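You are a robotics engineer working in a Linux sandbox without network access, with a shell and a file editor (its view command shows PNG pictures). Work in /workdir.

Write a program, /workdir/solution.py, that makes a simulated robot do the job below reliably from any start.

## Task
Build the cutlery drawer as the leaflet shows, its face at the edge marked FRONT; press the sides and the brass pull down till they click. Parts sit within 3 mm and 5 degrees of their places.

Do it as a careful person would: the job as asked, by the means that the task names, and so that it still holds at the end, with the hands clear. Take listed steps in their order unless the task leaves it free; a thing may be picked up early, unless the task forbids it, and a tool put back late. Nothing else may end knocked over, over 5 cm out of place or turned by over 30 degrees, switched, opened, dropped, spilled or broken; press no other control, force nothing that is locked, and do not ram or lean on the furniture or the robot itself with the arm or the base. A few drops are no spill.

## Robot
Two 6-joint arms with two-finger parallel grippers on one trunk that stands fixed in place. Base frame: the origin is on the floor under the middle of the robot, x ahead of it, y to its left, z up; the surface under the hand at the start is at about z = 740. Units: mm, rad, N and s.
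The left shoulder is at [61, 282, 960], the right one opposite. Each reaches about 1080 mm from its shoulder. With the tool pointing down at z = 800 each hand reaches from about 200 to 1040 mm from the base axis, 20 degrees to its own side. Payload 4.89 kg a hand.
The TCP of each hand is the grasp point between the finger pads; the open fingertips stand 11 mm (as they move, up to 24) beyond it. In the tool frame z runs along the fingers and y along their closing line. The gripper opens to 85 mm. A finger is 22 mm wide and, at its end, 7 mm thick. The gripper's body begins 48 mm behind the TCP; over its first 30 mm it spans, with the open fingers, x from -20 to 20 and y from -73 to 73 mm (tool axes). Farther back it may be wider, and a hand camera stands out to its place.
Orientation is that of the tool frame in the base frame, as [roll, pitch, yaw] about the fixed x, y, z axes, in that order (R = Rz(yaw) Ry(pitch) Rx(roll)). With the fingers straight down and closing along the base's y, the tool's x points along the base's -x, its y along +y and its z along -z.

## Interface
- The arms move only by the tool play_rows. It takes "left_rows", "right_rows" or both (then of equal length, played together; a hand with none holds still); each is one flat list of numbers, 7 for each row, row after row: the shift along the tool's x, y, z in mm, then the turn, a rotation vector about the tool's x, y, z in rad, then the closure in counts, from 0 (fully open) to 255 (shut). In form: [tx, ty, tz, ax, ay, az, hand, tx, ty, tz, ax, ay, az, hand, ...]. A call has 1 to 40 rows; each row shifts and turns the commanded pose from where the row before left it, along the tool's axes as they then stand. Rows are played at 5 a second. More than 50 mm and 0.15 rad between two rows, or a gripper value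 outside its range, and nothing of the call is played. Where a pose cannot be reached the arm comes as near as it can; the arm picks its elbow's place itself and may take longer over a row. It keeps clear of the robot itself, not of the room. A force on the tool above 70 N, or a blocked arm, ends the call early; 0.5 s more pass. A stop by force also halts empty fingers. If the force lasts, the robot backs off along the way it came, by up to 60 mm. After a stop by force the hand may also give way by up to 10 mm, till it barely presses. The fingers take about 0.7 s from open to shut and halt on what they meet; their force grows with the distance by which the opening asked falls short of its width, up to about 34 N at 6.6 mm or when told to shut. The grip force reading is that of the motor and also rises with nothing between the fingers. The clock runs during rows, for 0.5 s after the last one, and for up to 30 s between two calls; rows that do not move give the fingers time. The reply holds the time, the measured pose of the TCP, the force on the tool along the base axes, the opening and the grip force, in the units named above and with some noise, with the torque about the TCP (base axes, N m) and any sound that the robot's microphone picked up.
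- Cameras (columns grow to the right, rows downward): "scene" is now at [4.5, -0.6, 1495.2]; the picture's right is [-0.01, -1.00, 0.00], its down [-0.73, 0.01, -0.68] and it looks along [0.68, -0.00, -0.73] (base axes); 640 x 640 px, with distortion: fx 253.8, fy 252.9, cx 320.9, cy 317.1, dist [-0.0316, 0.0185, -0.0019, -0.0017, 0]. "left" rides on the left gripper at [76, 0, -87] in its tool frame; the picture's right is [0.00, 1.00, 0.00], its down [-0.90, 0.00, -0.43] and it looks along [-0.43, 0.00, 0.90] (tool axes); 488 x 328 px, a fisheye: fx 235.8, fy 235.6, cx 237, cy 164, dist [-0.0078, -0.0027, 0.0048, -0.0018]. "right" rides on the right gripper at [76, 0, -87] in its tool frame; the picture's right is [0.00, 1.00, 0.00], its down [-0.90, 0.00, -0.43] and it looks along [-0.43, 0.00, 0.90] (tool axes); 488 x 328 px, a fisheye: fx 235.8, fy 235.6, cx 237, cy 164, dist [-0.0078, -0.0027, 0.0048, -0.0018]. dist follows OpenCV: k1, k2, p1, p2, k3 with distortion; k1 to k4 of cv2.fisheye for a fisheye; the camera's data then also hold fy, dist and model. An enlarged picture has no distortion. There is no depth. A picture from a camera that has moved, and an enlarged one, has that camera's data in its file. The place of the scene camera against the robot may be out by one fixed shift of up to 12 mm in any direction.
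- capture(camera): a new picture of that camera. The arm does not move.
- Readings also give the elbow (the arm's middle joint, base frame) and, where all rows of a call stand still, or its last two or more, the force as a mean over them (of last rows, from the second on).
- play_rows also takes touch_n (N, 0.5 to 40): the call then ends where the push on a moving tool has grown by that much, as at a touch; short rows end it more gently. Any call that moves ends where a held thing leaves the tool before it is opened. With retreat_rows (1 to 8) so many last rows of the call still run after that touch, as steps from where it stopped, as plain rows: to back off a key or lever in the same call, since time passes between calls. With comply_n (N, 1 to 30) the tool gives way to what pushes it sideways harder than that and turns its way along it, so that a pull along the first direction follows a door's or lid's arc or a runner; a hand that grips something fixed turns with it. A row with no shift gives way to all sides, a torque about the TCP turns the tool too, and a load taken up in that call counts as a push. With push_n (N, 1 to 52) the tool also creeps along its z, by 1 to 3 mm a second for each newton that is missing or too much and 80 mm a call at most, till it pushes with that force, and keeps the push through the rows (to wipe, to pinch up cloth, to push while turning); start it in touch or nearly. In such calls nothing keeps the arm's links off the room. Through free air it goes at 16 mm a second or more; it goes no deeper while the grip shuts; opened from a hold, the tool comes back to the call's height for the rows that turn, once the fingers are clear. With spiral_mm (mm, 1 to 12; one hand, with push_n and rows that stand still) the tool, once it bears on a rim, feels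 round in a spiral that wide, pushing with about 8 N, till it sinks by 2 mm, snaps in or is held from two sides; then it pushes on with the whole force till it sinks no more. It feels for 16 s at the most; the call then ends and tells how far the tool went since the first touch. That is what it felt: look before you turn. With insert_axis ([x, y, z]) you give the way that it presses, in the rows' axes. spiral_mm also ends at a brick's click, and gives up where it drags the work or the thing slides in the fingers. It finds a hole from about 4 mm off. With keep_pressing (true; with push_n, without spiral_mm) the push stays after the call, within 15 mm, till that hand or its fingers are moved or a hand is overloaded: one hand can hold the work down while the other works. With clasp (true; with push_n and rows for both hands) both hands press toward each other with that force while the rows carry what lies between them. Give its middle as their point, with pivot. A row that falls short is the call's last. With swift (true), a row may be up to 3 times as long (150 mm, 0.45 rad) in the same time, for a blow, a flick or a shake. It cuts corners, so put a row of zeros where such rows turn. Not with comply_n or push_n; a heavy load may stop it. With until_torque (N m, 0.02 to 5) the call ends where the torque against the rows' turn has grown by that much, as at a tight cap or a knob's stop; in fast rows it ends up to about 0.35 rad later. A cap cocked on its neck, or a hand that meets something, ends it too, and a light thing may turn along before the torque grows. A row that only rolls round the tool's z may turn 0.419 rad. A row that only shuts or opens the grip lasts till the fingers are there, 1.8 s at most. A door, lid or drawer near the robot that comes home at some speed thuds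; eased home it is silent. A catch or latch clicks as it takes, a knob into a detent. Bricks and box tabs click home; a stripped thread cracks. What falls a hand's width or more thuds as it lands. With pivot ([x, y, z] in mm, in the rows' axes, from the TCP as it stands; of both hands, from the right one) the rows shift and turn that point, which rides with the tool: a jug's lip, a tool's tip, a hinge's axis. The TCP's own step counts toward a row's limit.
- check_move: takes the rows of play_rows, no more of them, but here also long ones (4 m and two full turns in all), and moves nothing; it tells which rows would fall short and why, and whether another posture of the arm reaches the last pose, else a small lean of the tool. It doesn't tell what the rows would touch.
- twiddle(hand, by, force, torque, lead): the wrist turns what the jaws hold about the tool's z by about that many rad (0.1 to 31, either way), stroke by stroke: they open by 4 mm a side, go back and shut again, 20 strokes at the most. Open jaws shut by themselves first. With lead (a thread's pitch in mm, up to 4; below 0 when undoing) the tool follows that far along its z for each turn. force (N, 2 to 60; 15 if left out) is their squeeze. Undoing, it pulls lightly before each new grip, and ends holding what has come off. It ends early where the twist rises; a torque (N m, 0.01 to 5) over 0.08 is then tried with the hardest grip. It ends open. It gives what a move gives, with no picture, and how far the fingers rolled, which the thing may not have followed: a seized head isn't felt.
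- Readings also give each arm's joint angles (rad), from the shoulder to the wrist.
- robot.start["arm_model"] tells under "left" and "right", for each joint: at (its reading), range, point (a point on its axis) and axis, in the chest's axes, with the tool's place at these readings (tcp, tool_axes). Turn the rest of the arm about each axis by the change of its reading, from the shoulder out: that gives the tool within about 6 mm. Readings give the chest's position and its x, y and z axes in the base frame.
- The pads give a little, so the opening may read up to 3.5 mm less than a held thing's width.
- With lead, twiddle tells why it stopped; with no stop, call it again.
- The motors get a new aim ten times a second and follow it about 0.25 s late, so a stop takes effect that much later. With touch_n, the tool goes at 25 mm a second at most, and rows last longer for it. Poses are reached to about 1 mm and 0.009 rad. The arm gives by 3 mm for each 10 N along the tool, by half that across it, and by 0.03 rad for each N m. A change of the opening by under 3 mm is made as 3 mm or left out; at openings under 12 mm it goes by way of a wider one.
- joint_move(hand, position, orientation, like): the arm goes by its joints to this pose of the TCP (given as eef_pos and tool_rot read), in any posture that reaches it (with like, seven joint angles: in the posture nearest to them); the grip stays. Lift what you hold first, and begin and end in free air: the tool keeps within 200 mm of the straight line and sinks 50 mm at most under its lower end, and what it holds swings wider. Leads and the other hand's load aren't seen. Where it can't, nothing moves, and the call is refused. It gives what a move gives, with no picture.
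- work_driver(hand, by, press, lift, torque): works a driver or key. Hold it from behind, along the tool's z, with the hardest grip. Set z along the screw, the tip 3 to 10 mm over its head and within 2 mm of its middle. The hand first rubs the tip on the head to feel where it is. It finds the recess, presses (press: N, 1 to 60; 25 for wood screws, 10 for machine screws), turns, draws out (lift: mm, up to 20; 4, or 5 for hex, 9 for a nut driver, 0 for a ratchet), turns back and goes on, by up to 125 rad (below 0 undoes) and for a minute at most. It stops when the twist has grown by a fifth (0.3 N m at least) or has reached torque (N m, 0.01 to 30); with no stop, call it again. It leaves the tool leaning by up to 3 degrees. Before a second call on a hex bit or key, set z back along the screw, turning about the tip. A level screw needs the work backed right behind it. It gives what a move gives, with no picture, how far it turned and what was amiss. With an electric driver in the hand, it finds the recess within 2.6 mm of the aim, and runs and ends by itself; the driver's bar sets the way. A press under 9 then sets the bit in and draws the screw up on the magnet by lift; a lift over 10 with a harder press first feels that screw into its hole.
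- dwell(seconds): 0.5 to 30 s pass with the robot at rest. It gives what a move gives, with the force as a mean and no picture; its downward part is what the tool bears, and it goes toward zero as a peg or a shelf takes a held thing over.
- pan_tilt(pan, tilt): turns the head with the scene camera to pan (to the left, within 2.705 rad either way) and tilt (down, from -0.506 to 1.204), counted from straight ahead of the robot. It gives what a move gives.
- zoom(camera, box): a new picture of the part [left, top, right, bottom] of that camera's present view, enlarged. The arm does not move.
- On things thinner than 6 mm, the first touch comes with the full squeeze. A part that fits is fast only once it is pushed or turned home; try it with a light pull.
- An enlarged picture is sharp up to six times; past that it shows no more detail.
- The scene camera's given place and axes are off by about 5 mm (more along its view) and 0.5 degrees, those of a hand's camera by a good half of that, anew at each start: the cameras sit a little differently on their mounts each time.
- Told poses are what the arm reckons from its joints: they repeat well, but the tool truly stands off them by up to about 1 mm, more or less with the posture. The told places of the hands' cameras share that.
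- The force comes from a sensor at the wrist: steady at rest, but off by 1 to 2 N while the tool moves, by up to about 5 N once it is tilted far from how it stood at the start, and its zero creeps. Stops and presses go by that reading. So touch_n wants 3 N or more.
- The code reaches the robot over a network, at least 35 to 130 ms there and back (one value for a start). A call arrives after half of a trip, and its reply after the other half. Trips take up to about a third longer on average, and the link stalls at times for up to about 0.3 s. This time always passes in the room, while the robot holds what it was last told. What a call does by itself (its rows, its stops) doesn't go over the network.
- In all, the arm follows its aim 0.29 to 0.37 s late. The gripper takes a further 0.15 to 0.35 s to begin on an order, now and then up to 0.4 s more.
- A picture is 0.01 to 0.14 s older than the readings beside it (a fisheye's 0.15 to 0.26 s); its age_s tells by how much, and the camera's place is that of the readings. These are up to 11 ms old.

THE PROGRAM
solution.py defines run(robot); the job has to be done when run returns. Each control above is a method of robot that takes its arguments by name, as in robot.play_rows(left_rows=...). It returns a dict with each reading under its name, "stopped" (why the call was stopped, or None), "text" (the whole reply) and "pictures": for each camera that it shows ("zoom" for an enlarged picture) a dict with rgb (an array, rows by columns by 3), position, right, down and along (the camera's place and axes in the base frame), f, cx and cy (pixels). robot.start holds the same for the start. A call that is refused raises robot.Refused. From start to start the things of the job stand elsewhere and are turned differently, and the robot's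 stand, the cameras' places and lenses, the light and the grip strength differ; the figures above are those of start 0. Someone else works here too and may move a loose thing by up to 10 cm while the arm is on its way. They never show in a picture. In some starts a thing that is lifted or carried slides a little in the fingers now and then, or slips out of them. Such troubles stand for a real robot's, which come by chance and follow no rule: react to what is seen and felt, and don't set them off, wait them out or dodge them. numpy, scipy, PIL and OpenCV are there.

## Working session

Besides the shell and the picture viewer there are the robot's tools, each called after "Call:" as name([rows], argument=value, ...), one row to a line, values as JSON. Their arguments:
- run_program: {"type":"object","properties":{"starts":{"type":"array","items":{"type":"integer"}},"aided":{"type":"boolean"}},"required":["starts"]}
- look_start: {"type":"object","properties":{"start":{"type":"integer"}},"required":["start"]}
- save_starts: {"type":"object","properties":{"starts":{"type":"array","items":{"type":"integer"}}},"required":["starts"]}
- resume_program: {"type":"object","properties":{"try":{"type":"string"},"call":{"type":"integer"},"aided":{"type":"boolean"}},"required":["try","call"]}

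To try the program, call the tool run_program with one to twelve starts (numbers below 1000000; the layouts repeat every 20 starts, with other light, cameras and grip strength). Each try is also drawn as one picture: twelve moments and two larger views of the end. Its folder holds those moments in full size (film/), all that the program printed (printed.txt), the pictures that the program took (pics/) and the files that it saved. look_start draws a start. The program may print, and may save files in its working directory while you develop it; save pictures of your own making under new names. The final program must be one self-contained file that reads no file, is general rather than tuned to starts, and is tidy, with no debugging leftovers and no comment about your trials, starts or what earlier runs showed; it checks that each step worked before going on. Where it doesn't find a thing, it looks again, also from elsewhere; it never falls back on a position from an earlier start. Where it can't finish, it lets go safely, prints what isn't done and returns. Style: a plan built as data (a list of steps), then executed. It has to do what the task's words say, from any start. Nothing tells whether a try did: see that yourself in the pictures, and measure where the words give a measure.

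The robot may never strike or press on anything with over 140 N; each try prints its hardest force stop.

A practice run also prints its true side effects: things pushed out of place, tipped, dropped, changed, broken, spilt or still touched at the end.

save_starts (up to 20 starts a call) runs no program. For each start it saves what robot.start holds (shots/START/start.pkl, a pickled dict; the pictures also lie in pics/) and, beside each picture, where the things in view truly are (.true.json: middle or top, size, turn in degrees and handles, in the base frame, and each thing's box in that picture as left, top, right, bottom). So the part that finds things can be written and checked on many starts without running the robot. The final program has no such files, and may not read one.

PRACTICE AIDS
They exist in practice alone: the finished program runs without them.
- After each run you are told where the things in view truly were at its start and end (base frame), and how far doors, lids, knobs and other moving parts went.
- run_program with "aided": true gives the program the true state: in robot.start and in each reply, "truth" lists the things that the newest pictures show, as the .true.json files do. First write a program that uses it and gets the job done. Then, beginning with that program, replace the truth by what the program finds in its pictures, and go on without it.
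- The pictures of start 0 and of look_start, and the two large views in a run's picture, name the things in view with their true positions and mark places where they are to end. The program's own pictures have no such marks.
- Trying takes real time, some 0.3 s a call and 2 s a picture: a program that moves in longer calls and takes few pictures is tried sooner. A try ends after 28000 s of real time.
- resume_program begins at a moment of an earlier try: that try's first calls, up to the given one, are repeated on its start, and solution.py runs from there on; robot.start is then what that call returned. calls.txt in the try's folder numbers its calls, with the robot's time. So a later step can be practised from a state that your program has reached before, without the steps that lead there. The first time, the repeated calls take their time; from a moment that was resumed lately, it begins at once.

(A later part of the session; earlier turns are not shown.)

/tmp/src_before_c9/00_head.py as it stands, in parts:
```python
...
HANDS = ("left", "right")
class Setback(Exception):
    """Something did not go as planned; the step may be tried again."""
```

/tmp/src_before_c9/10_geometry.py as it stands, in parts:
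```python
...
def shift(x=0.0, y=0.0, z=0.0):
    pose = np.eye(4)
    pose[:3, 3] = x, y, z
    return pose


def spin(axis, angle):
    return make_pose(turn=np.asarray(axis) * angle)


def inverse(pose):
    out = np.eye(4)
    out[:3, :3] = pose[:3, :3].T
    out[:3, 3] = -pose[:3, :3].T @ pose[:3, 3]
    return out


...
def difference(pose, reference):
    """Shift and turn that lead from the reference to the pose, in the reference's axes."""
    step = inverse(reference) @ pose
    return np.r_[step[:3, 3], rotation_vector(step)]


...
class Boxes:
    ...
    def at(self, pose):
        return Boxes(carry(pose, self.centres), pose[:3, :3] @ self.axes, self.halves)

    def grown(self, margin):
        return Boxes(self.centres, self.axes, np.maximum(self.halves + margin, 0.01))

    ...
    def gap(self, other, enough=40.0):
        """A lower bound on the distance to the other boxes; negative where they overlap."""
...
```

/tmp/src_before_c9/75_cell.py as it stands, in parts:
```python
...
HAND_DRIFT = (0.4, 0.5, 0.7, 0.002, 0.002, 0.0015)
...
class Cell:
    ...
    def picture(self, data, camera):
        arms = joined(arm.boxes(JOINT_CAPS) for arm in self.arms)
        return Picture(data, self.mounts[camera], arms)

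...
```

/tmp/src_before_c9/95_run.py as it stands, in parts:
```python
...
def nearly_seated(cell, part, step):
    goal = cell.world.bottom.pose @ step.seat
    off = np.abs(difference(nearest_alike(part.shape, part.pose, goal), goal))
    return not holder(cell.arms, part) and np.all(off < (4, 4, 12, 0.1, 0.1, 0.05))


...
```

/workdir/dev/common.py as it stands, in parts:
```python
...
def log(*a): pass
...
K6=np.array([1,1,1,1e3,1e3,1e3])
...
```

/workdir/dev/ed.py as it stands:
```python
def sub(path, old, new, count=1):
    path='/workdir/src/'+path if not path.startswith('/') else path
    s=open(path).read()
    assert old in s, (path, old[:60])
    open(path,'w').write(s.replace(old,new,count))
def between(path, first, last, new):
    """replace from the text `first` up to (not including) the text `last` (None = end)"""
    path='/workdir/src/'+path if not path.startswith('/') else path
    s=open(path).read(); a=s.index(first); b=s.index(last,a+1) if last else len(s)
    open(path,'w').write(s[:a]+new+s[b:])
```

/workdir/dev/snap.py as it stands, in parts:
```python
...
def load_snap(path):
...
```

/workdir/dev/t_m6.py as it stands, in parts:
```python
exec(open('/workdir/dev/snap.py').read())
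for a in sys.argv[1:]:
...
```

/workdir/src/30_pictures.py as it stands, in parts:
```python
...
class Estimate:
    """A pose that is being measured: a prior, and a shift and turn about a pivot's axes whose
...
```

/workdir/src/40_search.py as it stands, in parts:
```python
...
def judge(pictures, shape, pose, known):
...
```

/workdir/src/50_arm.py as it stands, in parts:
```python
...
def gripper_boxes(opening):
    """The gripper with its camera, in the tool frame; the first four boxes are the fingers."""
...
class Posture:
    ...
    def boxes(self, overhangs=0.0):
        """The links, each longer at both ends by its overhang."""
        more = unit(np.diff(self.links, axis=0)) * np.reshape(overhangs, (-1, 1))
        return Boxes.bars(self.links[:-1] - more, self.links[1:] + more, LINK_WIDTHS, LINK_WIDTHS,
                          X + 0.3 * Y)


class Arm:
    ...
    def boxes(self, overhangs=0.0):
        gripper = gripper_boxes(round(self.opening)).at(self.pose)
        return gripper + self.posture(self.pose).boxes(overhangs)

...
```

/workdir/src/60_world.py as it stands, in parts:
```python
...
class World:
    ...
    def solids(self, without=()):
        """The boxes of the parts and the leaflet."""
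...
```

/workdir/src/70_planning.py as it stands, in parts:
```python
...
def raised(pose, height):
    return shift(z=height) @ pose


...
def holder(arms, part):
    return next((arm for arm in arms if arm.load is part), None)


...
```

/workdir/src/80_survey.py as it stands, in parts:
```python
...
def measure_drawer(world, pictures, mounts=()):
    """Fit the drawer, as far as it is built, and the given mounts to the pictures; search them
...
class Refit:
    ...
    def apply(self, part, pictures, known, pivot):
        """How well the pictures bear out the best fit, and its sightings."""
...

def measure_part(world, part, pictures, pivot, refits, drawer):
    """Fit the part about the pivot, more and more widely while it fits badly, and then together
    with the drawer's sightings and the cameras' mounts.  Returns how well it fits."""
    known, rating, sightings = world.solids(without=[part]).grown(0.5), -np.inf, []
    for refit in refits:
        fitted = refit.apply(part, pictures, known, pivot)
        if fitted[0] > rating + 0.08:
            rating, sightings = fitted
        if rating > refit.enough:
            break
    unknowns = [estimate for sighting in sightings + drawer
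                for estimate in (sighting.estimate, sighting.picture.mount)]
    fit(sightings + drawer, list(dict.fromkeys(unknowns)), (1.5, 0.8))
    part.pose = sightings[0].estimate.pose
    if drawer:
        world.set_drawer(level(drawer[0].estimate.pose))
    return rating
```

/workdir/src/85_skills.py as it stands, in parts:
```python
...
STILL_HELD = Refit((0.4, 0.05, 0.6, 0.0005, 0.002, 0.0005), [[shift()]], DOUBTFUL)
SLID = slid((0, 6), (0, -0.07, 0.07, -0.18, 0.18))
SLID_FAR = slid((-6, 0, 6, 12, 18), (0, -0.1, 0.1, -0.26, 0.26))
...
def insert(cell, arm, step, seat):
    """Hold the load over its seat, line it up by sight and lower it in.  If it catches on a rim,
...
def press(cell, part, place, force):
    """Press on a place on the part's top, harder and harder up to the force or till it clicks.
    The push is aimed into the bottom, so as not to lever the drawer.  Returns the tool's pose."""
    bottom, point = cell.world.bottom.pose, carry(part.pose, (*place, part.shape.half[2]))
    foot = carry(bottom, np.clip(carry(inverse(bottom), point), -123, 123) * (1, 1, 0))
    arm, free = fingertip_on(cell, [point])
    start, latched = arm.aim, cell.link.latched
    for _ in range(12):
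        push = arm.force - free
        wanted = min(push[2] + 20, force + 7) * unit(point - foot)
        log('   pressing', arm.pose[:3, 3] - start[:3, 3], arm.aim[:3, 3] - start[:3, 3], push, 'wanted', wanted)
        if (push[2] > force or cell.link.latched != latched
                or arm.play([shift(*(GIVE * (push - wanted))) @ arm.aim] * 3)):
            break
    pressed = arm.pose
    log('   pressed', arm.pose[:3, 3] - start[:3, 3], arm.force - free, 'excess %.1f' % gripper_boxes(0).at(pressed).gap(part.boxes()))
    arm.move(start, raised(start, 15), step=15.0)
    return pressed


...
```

View /workdir/pics/v.png

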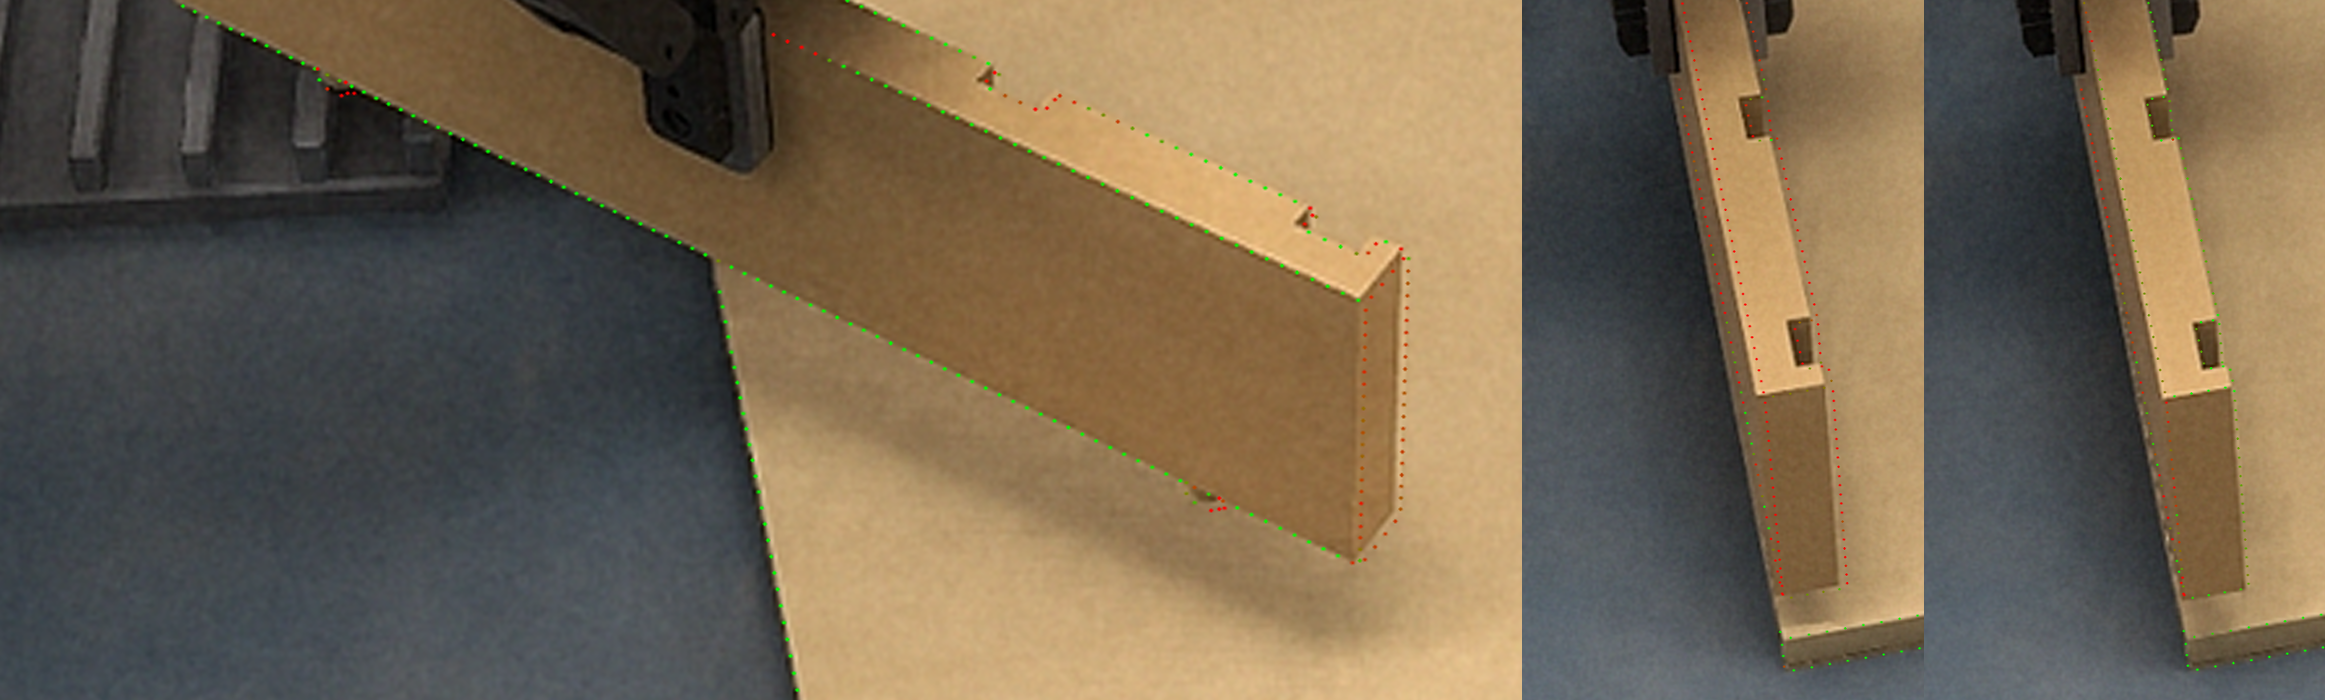

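```bash
cd /workdir && export OMP_NUM_THREADS=1 OPENBLAS_NUM_THREADS=1 && python3 - <<'E'
import sys,re; sys.path.insert(0,'dev')
from ed import *
between('80_survey.py','def measure_part(','    unknowns = [','''def measure_part(world, part, pictures, pivot, refits, drawer):
    """Fit the part about the pivot, more and more widely while it fits badly, and then together
    with the drawer's sightings and the cameras' mounts.  A wider fit counts only if it is better
    on the whole and hardly worse in any picture.  Returns how well the part fits."""
    known, rating, shares = world.solids(without=[part]).grown(0.5), -np.inf, 0.0
    for refit in refits:
        new_rating, new_sightings = refit.apply(part, pictures, known, pivot)
        new_shares = np.array([judge([picture], part.shape, new_sightings[0].estimate.pose,
                                     known).score for picture in pictures])
        if new_rating > rating + 0.08 and np.all(new_shares > shares - 0.18):
            rating, sightings, shares = new_rating, new_sightings, new_shares
        if rating > refit.enough:
            break
''')
sub('85_skills.py','''    start, latched = arm.aim, cell.link.latched
''','''    start, latched = arm.aim, cell.link.latched
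    excess = gripper_boxes(0).at(start).gap(part.boxes())
    log('   excess at touch %.1f' % excess)
    if excess > 3.2:
        part.pose = raised(part.pose, excess)
        raise Setback(f"the {part.name} stands higher than it seemed")
''')
sub('95_run.py','''    return not holder(cell.arms, part) and np.all(off < (4, 4, 12, 0.1, 0.1, 0.05))''','''    limits = 4, 4, min(12, step.rims[-1] - 2), 0.1, 0.1, 0.05
    return not holder(cell.arms, part) and np.all(off < limits)''')
E
cat > dev/t_m7.py <<'E'
exec(open('/workdir/dev/snap.py').read())
_fit=fit
for a in sys.argv[1:]:
  out=''
  for R in ((1.5,0.8),(3,1.5,0.8)):
    def fit(s,u,reaches=(3.0,1.5,0.8)): return _fit(s,u,R if reaches==(1.5,0.8) else reaches)
    d,w,part,pics=load_snap(a)
    tool=d['tools'][HANDS.index(pics[0].cam)]
    m=Estimate(pics[0].mount.pose,HAND_DRIFT)
    for p in pics:
        if p.cam!='scene': p.mount=m
    pivot = tool @ shift(z=6) @ spin(Y, np.arctan2(tool[2, 0], tool[2, 2]))
    b0=w.bottom.pose; b=part.pose; dr=measure_drawer(w,pics,[pics[-1].mount])
    s=measure_part(w,part,pics,pivot,[STILL_HELD,SLID,SLID_FAR],dr); known=w.solids(without=[part]).grown(.5)
    out+=' | %.2f'%s+str((difference(inverse(w.bottom.pose)@part.pose,inverse(b0)@b)*K6)[[0,1,2,4]].round(1))+str([round(float(judge([p],part.shape,part.pose,known).score),2) for p in pics])
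  print(a[9:],part.name,re.sub(' +',' ',out))
E
sed -i '1a import re' dev/t_m7.py; python3 dev/t_m7.py 026_start168:149 023_start135:223 023_start142:135 023_start131:336 023_start133:429 023_start136:86 023_start142:265 023_start141:347 023_start120:82 023_start150:78 023_start133:85 023_start159:233
```

```text
168:149 right side  | 0.40[-0.7 -1.3 0.4 0.1][0.75, 0.75] | 0.40[-0.7 -1.4 0.4 0.1][0.76, 0.77]
135:223 long divider  | 0.75[ -2.5 -0.1 -14.8 198.6][0.71, 0.79] | 0.75[ -2.5 -0.1 -14.8 198.6][0.71, 0.79]
142:135 inner front  | 0.72[ -2.9 1. -12. 55.1][0.65, 0.79] | 0.72[ -2.9 1. -12. 55.1][0.65, 0.79]
131:336 long divider  | 0.68[ -0.5 0.7 2.9 -65.7][0.66, 0.64] | 0.68[ -0.4 0.7 2.7 -68. ][0.67, 0.64]
133:429 short divider  | 0.53[ 0.6 -0.3 -10.6 -7.6][0.53, 0.32, 0.53] | 0.53[ 0.6 -0.3 -10.6 -7.6][0.53, 0.32, 0.53]
136:86 left side  | 0.85[-2. 1.1 0.5 6.6][0.83, 0.87] | 0.85[-2. 1.1 0.5 6.6][0.83, 0.87]
142:265 cross divider  | 0.73[ 0.8 0.9 -2.5 53.6][0.69, 0.72] | 0.73[ 0.8 0.9 -2.4 52.9][0.69, 0.73]
141:347 short divider  | 0.51[ 0.5 -0.7 -1.5 -109.3][0.51, 0.33, 0.46] | 0.51[ 0.5 -0.7 -1.5 -109.3][0.51, 0.33, 0.46]
120:82 left side  | 0.64[-1.8 0.3 -1.2 -0.6][0.71, 0.79] | 0.64[-2.1 0.4 -1.4 -0.7][0.73, 0.81]
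150:78 left side  | 0.56[-0.1 0.9 -0.2 -0. ][0.78, 0.84] | 0.56[-0.1 0.9 -0.2 -0. ][0.78, 0.84]
133:85 left side  | 0.48[-0. 0.4 0.1 0.1][0.81, 0.18] | 0.48[ 1.7 -1.1 -0.3 0.4][0.81, 0.74]
159:233 cross divider  | 0.53[-0.3 -0.8 0.1 -0.2][0.71, 0.73] | 0.53[-0.3 -0.8 0.1 -0.2][0.71, 0.73]
```

```bash
cd /workdir && ls src dev && wc -l src/* && cat dev/build.sh dev/final.sh && grep -n "1.5, 0.8" src/*
```

```text
dev:
brief.sh
build.sh
cmp_find.py
collect.py
common.py
dump.py
ed.py
final.sh
final_err.py
hooks.py
hooks2.py
lg.sh
lib0.py
mk_leaf.py
mont.py
r_survey.py
rect.py
replay.py
rims.py
snap.py
sv.py
t_131.py
t_cal.py
t_cal2.py
t_cal3.py
t_caps.py
t_col.py
t_conf.py
t_face.py
t_face2.py
t_face3.py
t_find.py
t_find2.py
t_grip.py
t_leaf.py
t_m2.py
t_m3.py
t_m4.py
t_m5.py
t_m6.py
t_m7.py
t_mask.py
t_meas.py
t_mem.py
t_plan.py
t_pull.py
t_pull2.py
t_shape.py
t_sym.py
t_v6.py
t_v7.py
v1.py
v2.py
v3.py
v4.py
v5.py
x_a.py
x_pull.py
x_till.py

src:
00_head.py
10_geometry.py
20_shapes.py
30_pictures.py
40_search.py
50_arm.py
60_world.py
70_planning.py
75_cell.py
80_survey.py
85_skills.py
90_plan.py
95_run.py
    22 src/00_head.py
   169 src/10_geometry.py
   139 src/20_shapes.py
   245 src/30_pictures.py
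   189 src/40_search.py
   227 src/50_arm.py
   154 src/60_world.py
   418 src/70_planning.py
   111 src/75_cell.py
   382 src/80_survey.py
   293 src/85_skills.py
    33 src/90_plan.py
   185 src/95_run.py
  2567 total
#!/bin/bash
# usage: build.sh [extra files appended]
cd /workdir; cat src/[0-9]*.py "$@" > solution.py; python3 -m py_compile solution.py
#!/bin/bash
cd /workdir; cat src/[0-9]*.py | grep -v '^ *log(' | sed -e :a -e '/^\n*$/{$d;N;ba' -e '}' > solution.py; python3 -m py_compile solution.py
src/30_pictures.py:226:def fit(sightings, unknowns, reaches=(3.0, 1.5, 0.8)):
src/40_search.py:156:def refine(pictures, shape, pose, spread, known, reaches=(3.0, 1.5, 0.8), mounts=()):
src/40_search.py:182:            best = refine(pictures, shape, best.pose, spread, known, (1.5, 0.8))
src/80_survey.py:376:    fit(sightings + drawer, list(dict.fromkeys(unknowns)), (1.5, 0.8))
```

```bash
cd /workdir && cat src/00_head.py src/10_geometry.py src/20_shapes.py src/30_pictures.py
```

```text
"""Build the cutlery drawer of the leaflet with two arms.

The parts are found by fitting their edges to the cameras' pictures.  Every grasp and every
way is planned against box models of the parts and of the gripper.  Lengths are in mm, angles
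in rad, and a pose is a 4 x 4 matrix in the robot's base frame.
"""
import copy
import itertools
from dataclasses import dataclass, replace
from functools import cached_property, lru_cache

import cv2
import numpy as np
from scipy.spatial.transform import Rotation

HANDS = ("left", "right")


class Setback(Exception):
    """Something did not go as planned; the step may be tried again."""


# ---------------------------------------------------------------------------------------------
# Poses and boxes
# ---------------------------------------------------------------------------------------------

X, Y, Z = np.eye(3)


def unit(v):
    return v / np.maximum(np.linalg.norm(v, axis=-1, keepdims=True), 1e-9)


def make_pose(place=(0, 0, 0), turn=(0, 0, 0)):
    """The pose with this origin and this rotation vector."""
    pose = np.eye(4)
    pose[:3, :3] = cv2.Rodrigues(np.array(turn, float))[0]
    pose[:3, 3] = place
    return pose


def shift(x=0.0, y=0.0, z=0.0):
    pose = np.eye(4)
    pose[:3, 3] = x, y, z
    return pose


def spin(axis, angle):
    return make_pose(turn=np.asarray(axis) * angle)


def inverse(pose):
    out = np.eye(4)
    out[:3, :3] = pose[:3, :3].T
    out[:3, 3] = -pose[:3, :3].T @ pose[:3, 3]
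    return out


def carry(pose, points):
    """Points of a pose's own frame, in the frame that the pose is given in."""
    return np.asarray(points) @ pose[:3, :3].T + pose[:3, 3]


def rotation_vector(pose):
    return Rotation.from_matrix(pose[:3, :3]).as_rotvec()


def difference(pose, reference):
    """Shift and turn that lead from the reference to the pose, in the reference's axes."""
    step = inverse(reference) @ pose
    return np.r_[step[:3, 3], rotation_vector(step)]


def heading(pose):
    return np.arctan2(pose[1, 0], pose[0, 0])


def wrap(angle):
    return (angle + np.pi) % (2 * np.pi) - np.pi


def moved_to(pose, place):
    out = pose.copy()
    out[:3, 3] = place
    return out


def level(pose):
    """The pose without its tilt."""
    return shift(*pose[:3, 3]) @ spin(Z, heading(pose))


def within(region, points):
    """Which points lie over the rectangle, given by its least and its greatest x and y."""
    return np.all((points[..., :2] > region[0]) & (points[..., :2] < region[1]), -1)


class Boxes:
    """A set of oriented boxes."""

    CORNERS = np.array(list(itertools.product((-1.0, 1.0), repeat=3)))

    def __init__(self, centres=(), axes=(), halves=()):
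        self.centres = np.reshape(centres, (-1, 3))
        self.axes = np.reshape(axes, (-1, 3, 3))
        self.halves = np.reshape(halves, (-1, 3))

    @classmethod
    def spans(cls, *spans):
        """Boxes given as (x0, x1, y0, y1, z0, z1)."""
        ends = np.array(spans, float).reshape(-1, 3, 2)
        return cls(ends.mean(2), np.tile(np.eye(3), (len(ends), 1, 1)), np.ptp(ends, axis=2) / 2)

    @classmethod
    def bars(cls, starts, ends, widths, depths, side=X):
        """Boxes that run from the starts to the ends; their depth lies toward the side."""
        starts, ends = np.array(starts, float), np.array(ends, float)
        along = unit(ends - starts)
        across = unit(np.cross(along, side))
        halves = np.broadcast_arrays(np.linalg.norm(ends - starts, axis=1), widths, depths)
        return cls((starts + ends) / 2, np.stack([along, across, np.cross(along, across)], 2),
                   np.transpose(halves) / 2)

    def __len__(self):
        return len(self.centres)

    def __add__(self, other):
        return Boxes(np.r_[self.centres, other.centres], np.r_[self.axes, other.axes],
                     np.r_[self.halves, other.halves])

    def __getitem__(self, which):
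        return Boxes(self.centres[which], self.axes[which], self.halves[which])

    def at(self, pose):
        return Boxes(carry(pose, self.centres), pose[:3, :3] @ self.axes, self.halves)

    def grown(self, margin):
        return Boxes(self.centres, self.axes, np.maximum(self.halves + margin, 0.01))

    def corners(self):
        local = self.CORNERS * self.halves[:, None]
        return self.centres[:, None] + local @ self.axes.transpose(0, 2, 1)

    def extents(self):
        """Half sizes along the axes of the frame."""
        return (np.abs(self.axes) @ self.halves[..., None])[..., 0]

    def lowest(self):
        return (self.centres - self.extents())[:, 2].min()

    def gap(self, other, enough=40.0):
        """A lower bound on the distance to the other boxes; negative where they overlap."""
        apart = (np.abs(self.centres[:, None] - other.centres)
                 - self.extents()[:, None] - other.extents()).max(2)
        i, j = np.nonzero(apart < enough)
        if not len(i):
            return enough
        a, b = self.axes[i].transpose(0, 2, 1), other.axes[j].transpose(0, 2, 1)
        crossed = unit(np.cross(a[:, :, None], b[:, None]).reshape(-1, 9, 3))
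        lines = np.concatenate([a, b, crossed], 1)
        gaps = (np.abs(lines @ (self.centres[i] - other.centres[j])[..., None])
                - np.abs(lines @ self.axes[i]) @ self.halves[i][..., None]
                - np.abs(lines @ other.axes[j]) @ other.halves[j][..., None])[..., 0]
        gaps[np.linalg.norm(lines, axis=2) < 0.5] = -np.inf
        return min(gaps.max(1).min(), enough)

    def contain(self, points):
        """Which of the points lie inside a box."""
        local = ((points[:, None] - self.centres)[:, :, None] @ self.axes)[:, :, 0]
        return (np.abs(local) < self.halves).all(2).any(1)

    def depths(self, eye, rays):
        """How far each ray, a unit vector from the eye, goes till it meets a box."""
        depths = np.full(len(rays), np.inf)
        offsets = self.centres - eye
        misses = (offsets ** 2).sum(1) - np.maximum(rays @ offsets.T, 0) ** 2
        i, j = np.nonzero(misses < (self.halves ** 2).sum(1))
        start = -(offsets[:, None] @ self.axes)[:, 0][j]
        ways = (rays[i, None] @ self.axes[j])[:, 0]
        ways[np.abs(ways) < 1e-9] = 1e-9
        first, second = (-self.halves[j] - start) / ways, (self.halves[j] - start) / ways
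        enters, leaves = np.minimum(first, second).max(1), np.maximum(first, second).min(1)
        met = (enters < leaves) & (enters > 0)
        np.minimum.at(depths, i[met], enters[met])
        return depths

    def hide(self, eye, points):
        """Which of the points the boxes hide from the eye."""
        return self.depths(eye, unit(points - eye)) < np.linalg.norm(points - eye, axis=1)


# ---------------------------------------------------------------------------------------------
# The parts.  Each has x along its length, y across it and z up, about its middle.
# ---------------------------------------------------------------------------------------------

HALF_TURN = {"x": spin(X, np.pi), "y": spin(Y, np.pi), "z": spin(Z, np.pi)}


@dataclass
class Edges:
    """Points on a shape's edges.  The normals of the two faces that meet there are as long as
    these faces are wide.  Details are the edges that tell the shape from its likes."""
    points: np.ndarray
    tangents: np.ndarray
    normals: np.ndarray
    details: np.ndarray

    def __getitem__(self, which):
        return Edges(*(values[which] for values in vars(self).values()))

    def __add__(self, other):
        return Edges(*map(np.concatenate, zip(vars(self).values(), vars(other).values())))

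    def at(self, pose):
        turn = pose[:3, :3].T
        return Edges(carry(pose, self.points), self.tangents @ turn, self.normals @ turn,
                     self.details)


def convex_edges(solid, cuts, spacing):
    """The outer edges of what is left of the solid boxes once the cuts are taken away."""
    boxes = solid + cuts
    points, axes, owners = [], [], []
    for owner, (centre, half) in enumerate(zip(boxes.centres, boxes.halves)):
        for axis, signs in itertools.product(range(3), itertools.product((-1, 1), repeat=2)):
            count = max(int(2 * half[axis] / spacing), 2 * int(half[axis] > 1.2))
            for along in (np.arange(count) + 0.5) / max(count, 1) * 2 - 1:
                points.append(centre + half * np.roll([along, *signs], axis))
                axes.append(np.roll(np.eye(3), -axis, 0))
                owners.append(owner)
    points, axes, owners = np.array(points), np.array(axes), np.array(owners)
    sides = np.array(list(itertools.product((-1.0, 1.0), repeat=2)))
    probes = [points + 0.1 * side @ axes[:, 1:] for side in sides]
    filled = np.array([solid.contain(probe) & ~cuts.contain(probe) for probe in probes]).T
    widths = np.maximum(2 * axes[:, [2, 1]] @ boxes.halves[owners][..., None], 4)
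    normals = -sides[filled.argmax(1)][:, :, None] * axes[:, 1:] * widths
    return Edges(points, axes[:, 0], normals, owners > 0)[filled.sum(1) == 1]


def hole_rim(centre, radius):
    angles = np.linspace(0, 2 * np.pi, 12, endpoint=False)
    outward = np.c_[np.cos(angles), np.sin(angles), 0 * angles]
    return Edges(centre + radius * outward, np.cross(Z, outward),
                 np.tile(2 * radius * Z, (12, 2, 1)), np.ones(12, bool))


class Shape:
    """A kind of part: its colour, its solid boxes, the boxes to hold it by, its edges, the half
    turns that leave it alike and, if it clicks home, the places on its top to press on."""

    def __init__(self, colour, size, solid=None, cuts=(), alike="", spacing=4.0, catches=()):
        self.colour, self.half, self.catches = colour, np.array(size) / 2, catches
        self.hull = self.holds = Boxes(np.zeros(3), np.eye(3), self.half)
        self.boxes = self.hull if solid is None else Boxes.spans(*solid)
        self.edges = convex_edges(self.boxes, Boxes.spans(*cuts), spacing)
        self.symmetries = [np.eye(4)] + [HALF_TURN[axis] for axis in alike]


def grooves(size, side, places, width, depth):
    _, y, z = np.array(size) / 2
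    return [(x - width / 2, x + width / 2, side * y, side * (y - depth), -z, z) for x in places]


def board(colour, size, front_grooves=(), back_grooves=(), alike="y"):
    """A board whose corners are tapered to lead it into its grooves."""
    cuts = grooves(size, -1, front_grooves, 8.6, 4) + grooves(size, 1, back_grooves, 8.6, 4)
    shape = Shape(colour, size, cuts=cuts, alike=alike, spacing=3.0)
    points = shape.edges.points
    inside = shape.half - np.abs(points)
    near_end, near_top = np.clip(1 - inside[:, 0] / 10, 0, 1), np.clip(1 - inside[:, 2] / 8, 0, 1)
    points[:, 0] -= np.sign(points[:, 0]) * 2.0 * near_end * near_top
    points[:, 1] *= 1 - 1.4 / shape.half[1] * near_end * near_top
    return shape


def side_shape(inner_face):
    size = (270, 14, 68)
    dowels = [(x - 3.5, x + 3.5, -3.5, 3.5, -43, -34) for x in (-100, 100)]
    return Shape("pine", size, [(-135, 135, -7, 7, -34, 34), *dowels],
                 grooves(size, inner_face, (-123, 58, 123), 12.6, 5), spacing=3.0,
                 catches=((0, 0), (-100, 0), (100, 0)))


def bottom_shape():
    shape = Shape("pine", (260, 270, 12), alike="z")
    for x, y in itertools.product((-123, 123), (-100, 100)):
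        shape.edges += hole_rim((x, y, 6), 4.3)
    return shape


def face_shape():
    hooks = [(side * 95, side * 115, *span) for side in (-1, 1)
             for span in ((9.5, 32.5, 29.5, 31.5), (29, 32.5, 9.5, 29.5))]
    shape = Shape("white", (290, 19, 95), [(-145, 145, -9.5, 9.5, -47.5, 47.5), *hooks],
                  [(-26, 26, -9.5, 9.5, 44.5, 47.5)], spacing=3.0)
    shape.holds += Boxes.spans(*((x - 10, x + 10, 9.5, 32.5, 9.5, 31.5) for x in (-105, 105)))
    return shape


def till_shape():
    walls = [(-114, 114, side * 23, side * 28, -7, 11) for side in (-1, 1)]
    walls += [(x - 3, x + 3, -23, 23, -7, 11) for x in (-111, 0, 111)]
    shape = Shape("pine", (228, 56, 22), [(-114, 114, -28, 28, -11, -7), *walls], alike="z")
    shape.holds = shape.hull + shape.boxes[[1, 2, 4]]
    return shape


def pull_shape():
    legs = [(-25, 25, y - 1.5, y + 1.5, -8, 5) for y in (-19.5, -3, 19.5)]
    return Shape("brass", (50, 42, 16), [(-25, 25, -21, 21, 5, 8), *legs],
                 [(-25, 25, -4.6, -3.6, 7.6, 8)], spacing=2.0, catches=((0, 9), (0, 7)))


LONG_SLOTS, SHORT_SLOTS = (-58, 0, 58), (-38.7, 38.7)
SHAPES = {
    "bottom": bottom_shape(),
    "left side": side_shape(-1),
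    "right side": side_shape(1),
    "inner front": board("pine", (241.4, 12, 68), back_grooves=LONG_SLOTS),
    "back": board("pine", (241.4, 12, 68), front_grooves=SHORT_SLOTS),
    "cross divider": board("walnut", (241.4, 12, 45), LONG_SLOTS, SHORT_SLOTS),
    "long divider": board("walnut", (176.4, 8, 45), alike="xyz"),
    "short divider": board("walnut", (60.4, 8, 45), alike="xyz"),
    "face": face_shape(),
    "pull": pull_shape(),
    "till": till_shape(),
    "leaflet": Shape("white", (430, 4, 305), spacing=8.0),
}


# ---------------------------------------------------------------------------------------------
# Pictures, and the fit of shapes to them
# ---------------------------------------------------------------------------------------------

TABLE = 740.0
TINTS = {"table": ((-0.2, 0.17), (-0.04, 0.04), (-0.7, 0.4)),
         "pine": ((0.3, 1.25), (0.035, 0.17), (-1.2, 1.2)),
         "walnut": ((0.58, 1.5), (-0.11, 0.035), (-1.9, 0.35)),
         "brass": ((0.9, 2.2), (0.17, 0.6), (-1.6, 0.7)),
         "white": ((0.06, 0.6), (-0.06, 0.06), (0.16, 1.4))}


class Estimate:
    """A pose that is being measured: a prior, and a shift and turn about a pivot's axes whose
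    expected sizes are the spread."""

    def __init__(self, prior, spread, pivot=None):
        self.prior, self.spread = prior, np.array(spread, float)
        self.pivot = shift(*prior[:3, 3]) if pivot is None else pivot
        self.change, self.pose = np.zeros(6), prior

    def adjust(self, step):
        self.change = self.change + step
        change = make_pose(self.change[:3], self.change[3:])
        self.pose = self.pivot @ change @ inverse(self.pivot) @ self.prior


class Picture:
    """A picture with its camera, whose told pose the mount corrects, and the arms' boxes."""

    def __init__(self, data, mount, arms):
        self.rgb, self.mount, self.arms = data["rgb"], mount, arms
        self.told = np.eye(4)
        self.told[:3] = np.column_stack([data[k] for k in ("right", "down", "along", "position")])
        self.focal = np.array([data["f"], data.get("fy", data["f"])])
        self.centre = np.array([data["cx"], data["cy"]]) - 0.5
        self.fisheye = data["dist"] if data.get("model") == "fisheye" else None
        self.size = np.array(self.rgb.shape[1::-1])

    @property
    def pose(self):
        return self.told @ self.mount.pose

    @property
    def eye(self):
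        return self.pose[:3, 3]

    def project(self, points):
        local = carry(inverse(self.pose), points)
        if self.fisheye is None:
            return self.centre + self.focal * local[..., :2] / np.maximum(local[..., 2:], 1.0)
        radius = np.hypot(local[..., :1], local[..., 1:2]) + 1e-9
        angle = np.arctan2(radius, local[..., 2:])
        bent = angle * np.polyval([*self.fisheye[::-1], 1], np.minimum(angle, 1.3) ** 2)
        return self.centre + self.focal * local[..., :2] * bent / radius

    def rays(self, pixels):
        flat = (pixels - self.centre) / self.focal
        depth = np.ones(flat.shape[:-1] + (1,))
        if self.fisheye is not None:
            angle = np.linalg.norm(flat, axis=-1, keepdims=True) + 1e-9
            depth = angle / np.tan(angle)
        return unit(np.concatenate([flat, depth], -1)) @ self.pose[:3, :3].T

    def shows(self, pixels, margin=4):
        u, v = pixels[..., 0], pixels[..., 1]
        width, height = self.size - 1 - margin
        inside = (u > margin) & (u < width) & (v > margin) & (v < height)
        if self.fisheye is None:
            return inside
        return inside & (np.hypot(u - self.centre[0], v - self.centre[1]) < self.focal[0] - margin)

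    def scale(self, points):
        """Pixels for each mm at these points."""
        local = carry(inverse(self.pose), points)
        distance = local[..., 2] if self.fisheye is None else np.linalg.norm(local, axis=-1)
        return self.focal[0] / np.maximum(distance, 20.0)

    @staticmethod
    def sample(image, pixels):
        """The image at rows of pixels."""
        return cv2.remap(image, pixels.astype(np.float32), None, cv2.INTER_LINEAR,
                         borderMode=cv2.BORDER_REPLICATE)

    @property
    def smooth(self):
        return cv2.GaussianBlur(self.rgb.astype(np.float32), (0, 0), 0.8)

    @cached_property
    def slopes(self):
        """The structure tensor (xx, xy, yy) of the colours, and the brightness."""
        smooth = self.smooth
        dx, dy = (cv2.Sobel(smooth, -1, *order, scale=1 / 8) for order in ((1, 0), (0, 1)))
        return np.dstack([values.mean(2) for values in (dx * dx, dx * dy, dy * dy, smooth)])

    @cached_property
    def grain(self):
        """The contrast that mere noise has in this picture."""
        xx, _, yy, brightness = cv2.split(self.slopes[::3, ::3])
        return np.percentile((np.sqrt(xx + yy) / (brightness + 40))[brightness > 50], 40)

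    @cached_property
    def colours(self):
        """A mask for each colour.  The cameras' white balance varies, so a pixel's warmth,
        greenness and lightness are counted from those of the blue table."""
        red, green, blue = cv2.split(np.log(self.smooth + 6))
        tints = cv2.merge([red - blue, green - (red + blue) / 2, (red + green + blue) / 3])
        spots = np.mgrid[450:1100:10, -650:650:10, TABLE:TABLE + 1].reshape(3, -1).T
        spots = spots[self.shows(self.project(spots))]
        pixels = self.project(spots[~self.arms.hide(self.eye, spots)])
        seen = tints[tuple(pixels.astype(int).T[::-1])]
        seen = seen[seen[:, 2] > 3.9] if np.any(seen[:, 2] > 3.9) else tints.reshape(-1, 3)
        table = np.median(seen[seen[:, 0] < np.percentile(seen[:, 0], 15) + 0.12], 0)
        return {colour: cv2.inRange(tints, *(np.array(bounds).T + table)) > 0
                for colour, bounds in TINTS.items()}

    @cached_property
    def ridges(self):
        """The pixels on thin edges, the direction across each, and for each of eight directions
        the distance from every pixel to the nearest edge that runs so, in quarter pixels."""
        xx, xy, yy, brightness = np.moveaxis(cv2.GaussianBlur(self.slopes, (0, 0), 0.7), 2, 0)
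        contrast = np.sqrt(np.hypot(xx - yy, 2 * xy)) / (brightness + 40)
        angle = np.arctan2(2 * xy, xx - yy) / 2
        across = np.dstack([np.cos(angle), np.sin(angle)])
        pixels = np.dstack(np.meshgrid(*map(np.arange, self.size)))
        on_edge = contrast > 0.008 + 1.6 * self.grain
        for side in (-1, 1):
            on_edge &= contrast >= self.sample(contrast, pixels + side * across)
        near = [np.abs(wrap(2 * angle - k * np.pi / 4)) < 0.75 for k in range(8)]
        distances = (cv2.distanceTransform(np.uint8(~(on_edge & n)), cv2.DIST_L2, 3) for n in near)
        quarters = [np.uint8(4 * np.minimum(distance, 63) + 0.5) for distance in distances]
        return pixels[on_edge], across[on_edge], np.array(quarters)

    def depths(self, boxes):
        """For every pixel, how far away the nearest of the boxes or the arms is."""
        pixels = np.dstack(np.meshgrid(*(np.arange(2, n + 2, 4) for n in self.size)))
        depths = (boxes + self.arms).depths(self.eye, self.rays(pixels).reshape(-1, 3))
        depths = np.float32(np.minimum(depths, 1e4)).reshape(pixels.shape[:2])
        return cv2.erode(depths, np.ones((3, 3), np.uint8)).repeat(4, 0).repeat(4, 1)

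    def on_level(self, pixels, heights):
        """The points at these heights that the pixels show."""
        rays = self.rays(pixels)
        return self.eye + rays * (heights - self.eye[2]) / np.minimum(rays[..., 2:], -0.05)

    def visible(self, edges, blockers):
        """The edge points that this picture should show."""
        toward = unit(self.eye - edges.points)
        widths = (edges.normals @ toward[..., None]).max((1, 2)) * self.scale(edges.points)
        end_on = np.abs((edges.tangents * toward).sum(1)) > 0.97
        edges = edges[(widths > 2.5) & ~end_on & self.shows(self.project(edges.points))]
        nearer = edges.points + 1.5 * unit(self.eye - edges.points)
        return edges[~(blockers + self.arms).hide(self.eye, nearer)]

    def match(self, edges, reach):
        """Look across each edge point, as far as the reach, for the picture's own edge.

        Gives the direction across, how far along it that edge lies in pixels, and how clear
        it is, from 0 to 1."""
        pixels = self.project(edges.points)
        along = unit(self.project(edges.points + edges.tangents) - pixels)
        across = np.c_[-along[:, 1], along[:, 0]]
        limit = np.clip(reach * self.scale(edges.points), 1.5, 40)[:, None]
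        steps = np.arange(-np.ceil(limit.max()) - 1, np.ceil(limit.max()) + 2)
        line = pixels[:, None] + steps[:, None] * across[:, None]
        xx, xy, yy, brightness = np.moveaxis(
            sum(self.sample(self.slopes, line + k * along[:, None]) for k in (-1, 0, 1)) / 3, 2, 0)
        nx, ny = across[:, :1], across[:, 1:]
        crossing = xx * nx * nx + 2 * xy * nx * ny + yy * ny * ny
        strength = np.sqrt(np.maximum(crossing - 2 * (xx + yy - crossing), 0))
        before, here, after = strength[:, :-2], strength[:, 1:-1], strength[:, 2:]
        contrast = here / (brightness[:, 1:-1] + 40)
        clarity = np.clip((contrast - self.grain) / (0.008 + self.grain), 0, 1)
        clarity *= (here >= before) & (here > after) & (np.abs(steps[1:-1]) <= limit + 0.5)
        best = (clarity * contrast ** 0.5 * np.exp(-1.5 * (steps[1:-1] / limit) ** 2)).argmax(1)
        before, here, after, clarity = (values[np.arange(len(best)), best]
                                        for values in (before, here, after, clarity))
        fraction = 0.5 * (after - before) / np.maximum(2 * here - before - after, 1e-6)
        return across, steps[1:-1][best] + np.clip(fraction, -0.5, 0.5), clarity


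@dataclass
class Sighting:
    """A shape that is to be fitted to a picture, with the boxes that may hide it."""
    picture: Picture
    shape: Shape
    estimate: Estimate
    blockers: Boxes

    def visible(self):
        """The edge points to look for, in the shape's own frame."""
        pose = self.estimate.pose
        blockers = self.blockers + self.shape.boxes.grown(-1.2).at(pose)
        return self.picture.visible(self.shape.edges.at(pose), blockers).at(inverse(pose))

    def support(self):
        """The visible edge points, and how well the picture bears out each one."""
        edges = self.visible().at(self.estimate.pose)
        if not len(edges.points):
            return edges, np.zeros(0)
        _, offsets, clarity = self.picture.match(edges, 1.0)
        allowed = np.hypot(0.8, 0.45 * self.picture.scale(edges.points))
        return edges, clarity * np.exp(-0.5 * (offsets / allowed) ** 2)

    def equations(self, edges, reach, unknowns):
        """Weighted rows and right sides of the linear system that moves edges onto edges."""
        picture = self.picture
        edges = edges.at(self.estimate.pose)
        across, offsets, clarity = picture.match(edges, reach)
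        pixels, scale = picture.project(edges.points), picture.scale(edges.points)
        slope = np.column_stack([((picture.project(edges.points + 0.1 * axis) - pixels)
                                  * across).sum(1) * 10 for axis in np.eye(3)])
        rows = np.zeros((len(offsets), 6 * len(unknowns)))
        for estimate, pivot, sign in ((self.estimate, self.estimate.pivot, 1),
                                      (picture.mount, picture.told, -1)):
            if estimate in unknowns:
                local = slope @ pivot[:3, :3]
                lever = carry(inverse(pivot), edges.points) - estimate.change[:3]
                first = 6 * unknowns.index(estimate)
                rows[:, first:first + 6] = sign * np.c_[local, np.cross(lever, local)]
        tolerance = np.hypot(0.5, 0.35 * reach * scale)
        weights = np.sqrt(clarity) / (1 + (offsets / tolerance) ** 2) / np.hypot(1.0, 0.6 * scale)
        return rows * weights[:, None], offsets * weights


def fit(sightings, unknowns, reaches=(3.0, 1.5, 0.8)):
    """Adjust the unknown estimates till the shapes' edges lie on those of the pictures.

    Returns how far each unknown's six numbers may still be off."""
    firmness = 1 / np.concatenate([estimate.spread for estimate in unknowns]) ** 2
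    for reach in reaches:
        seen = [(sighting, sighting.visible()) for sighting in sightings]
        for _ in range(3):
            matrix = np.diag(firmness)
            side = -firmness * np.concatenate([estimate.change for estimate in unknowns])
            for sighting, edges in seen:
                if len(edges.points):
                    rows, offsets = sighting.equations(edges, reach, unknowns)
                    matrix += rows.T @ rows
                    side += rows.T @ offsets
            for estimate, step in zip(unknowns, np.linalg.solve(matrix, side).reshape(-1, 6)):
                estimate.adjust(step)
    return np.sqrt(np.diag(np.linalg.inv(matrix))).reshape(-1, 6)
```

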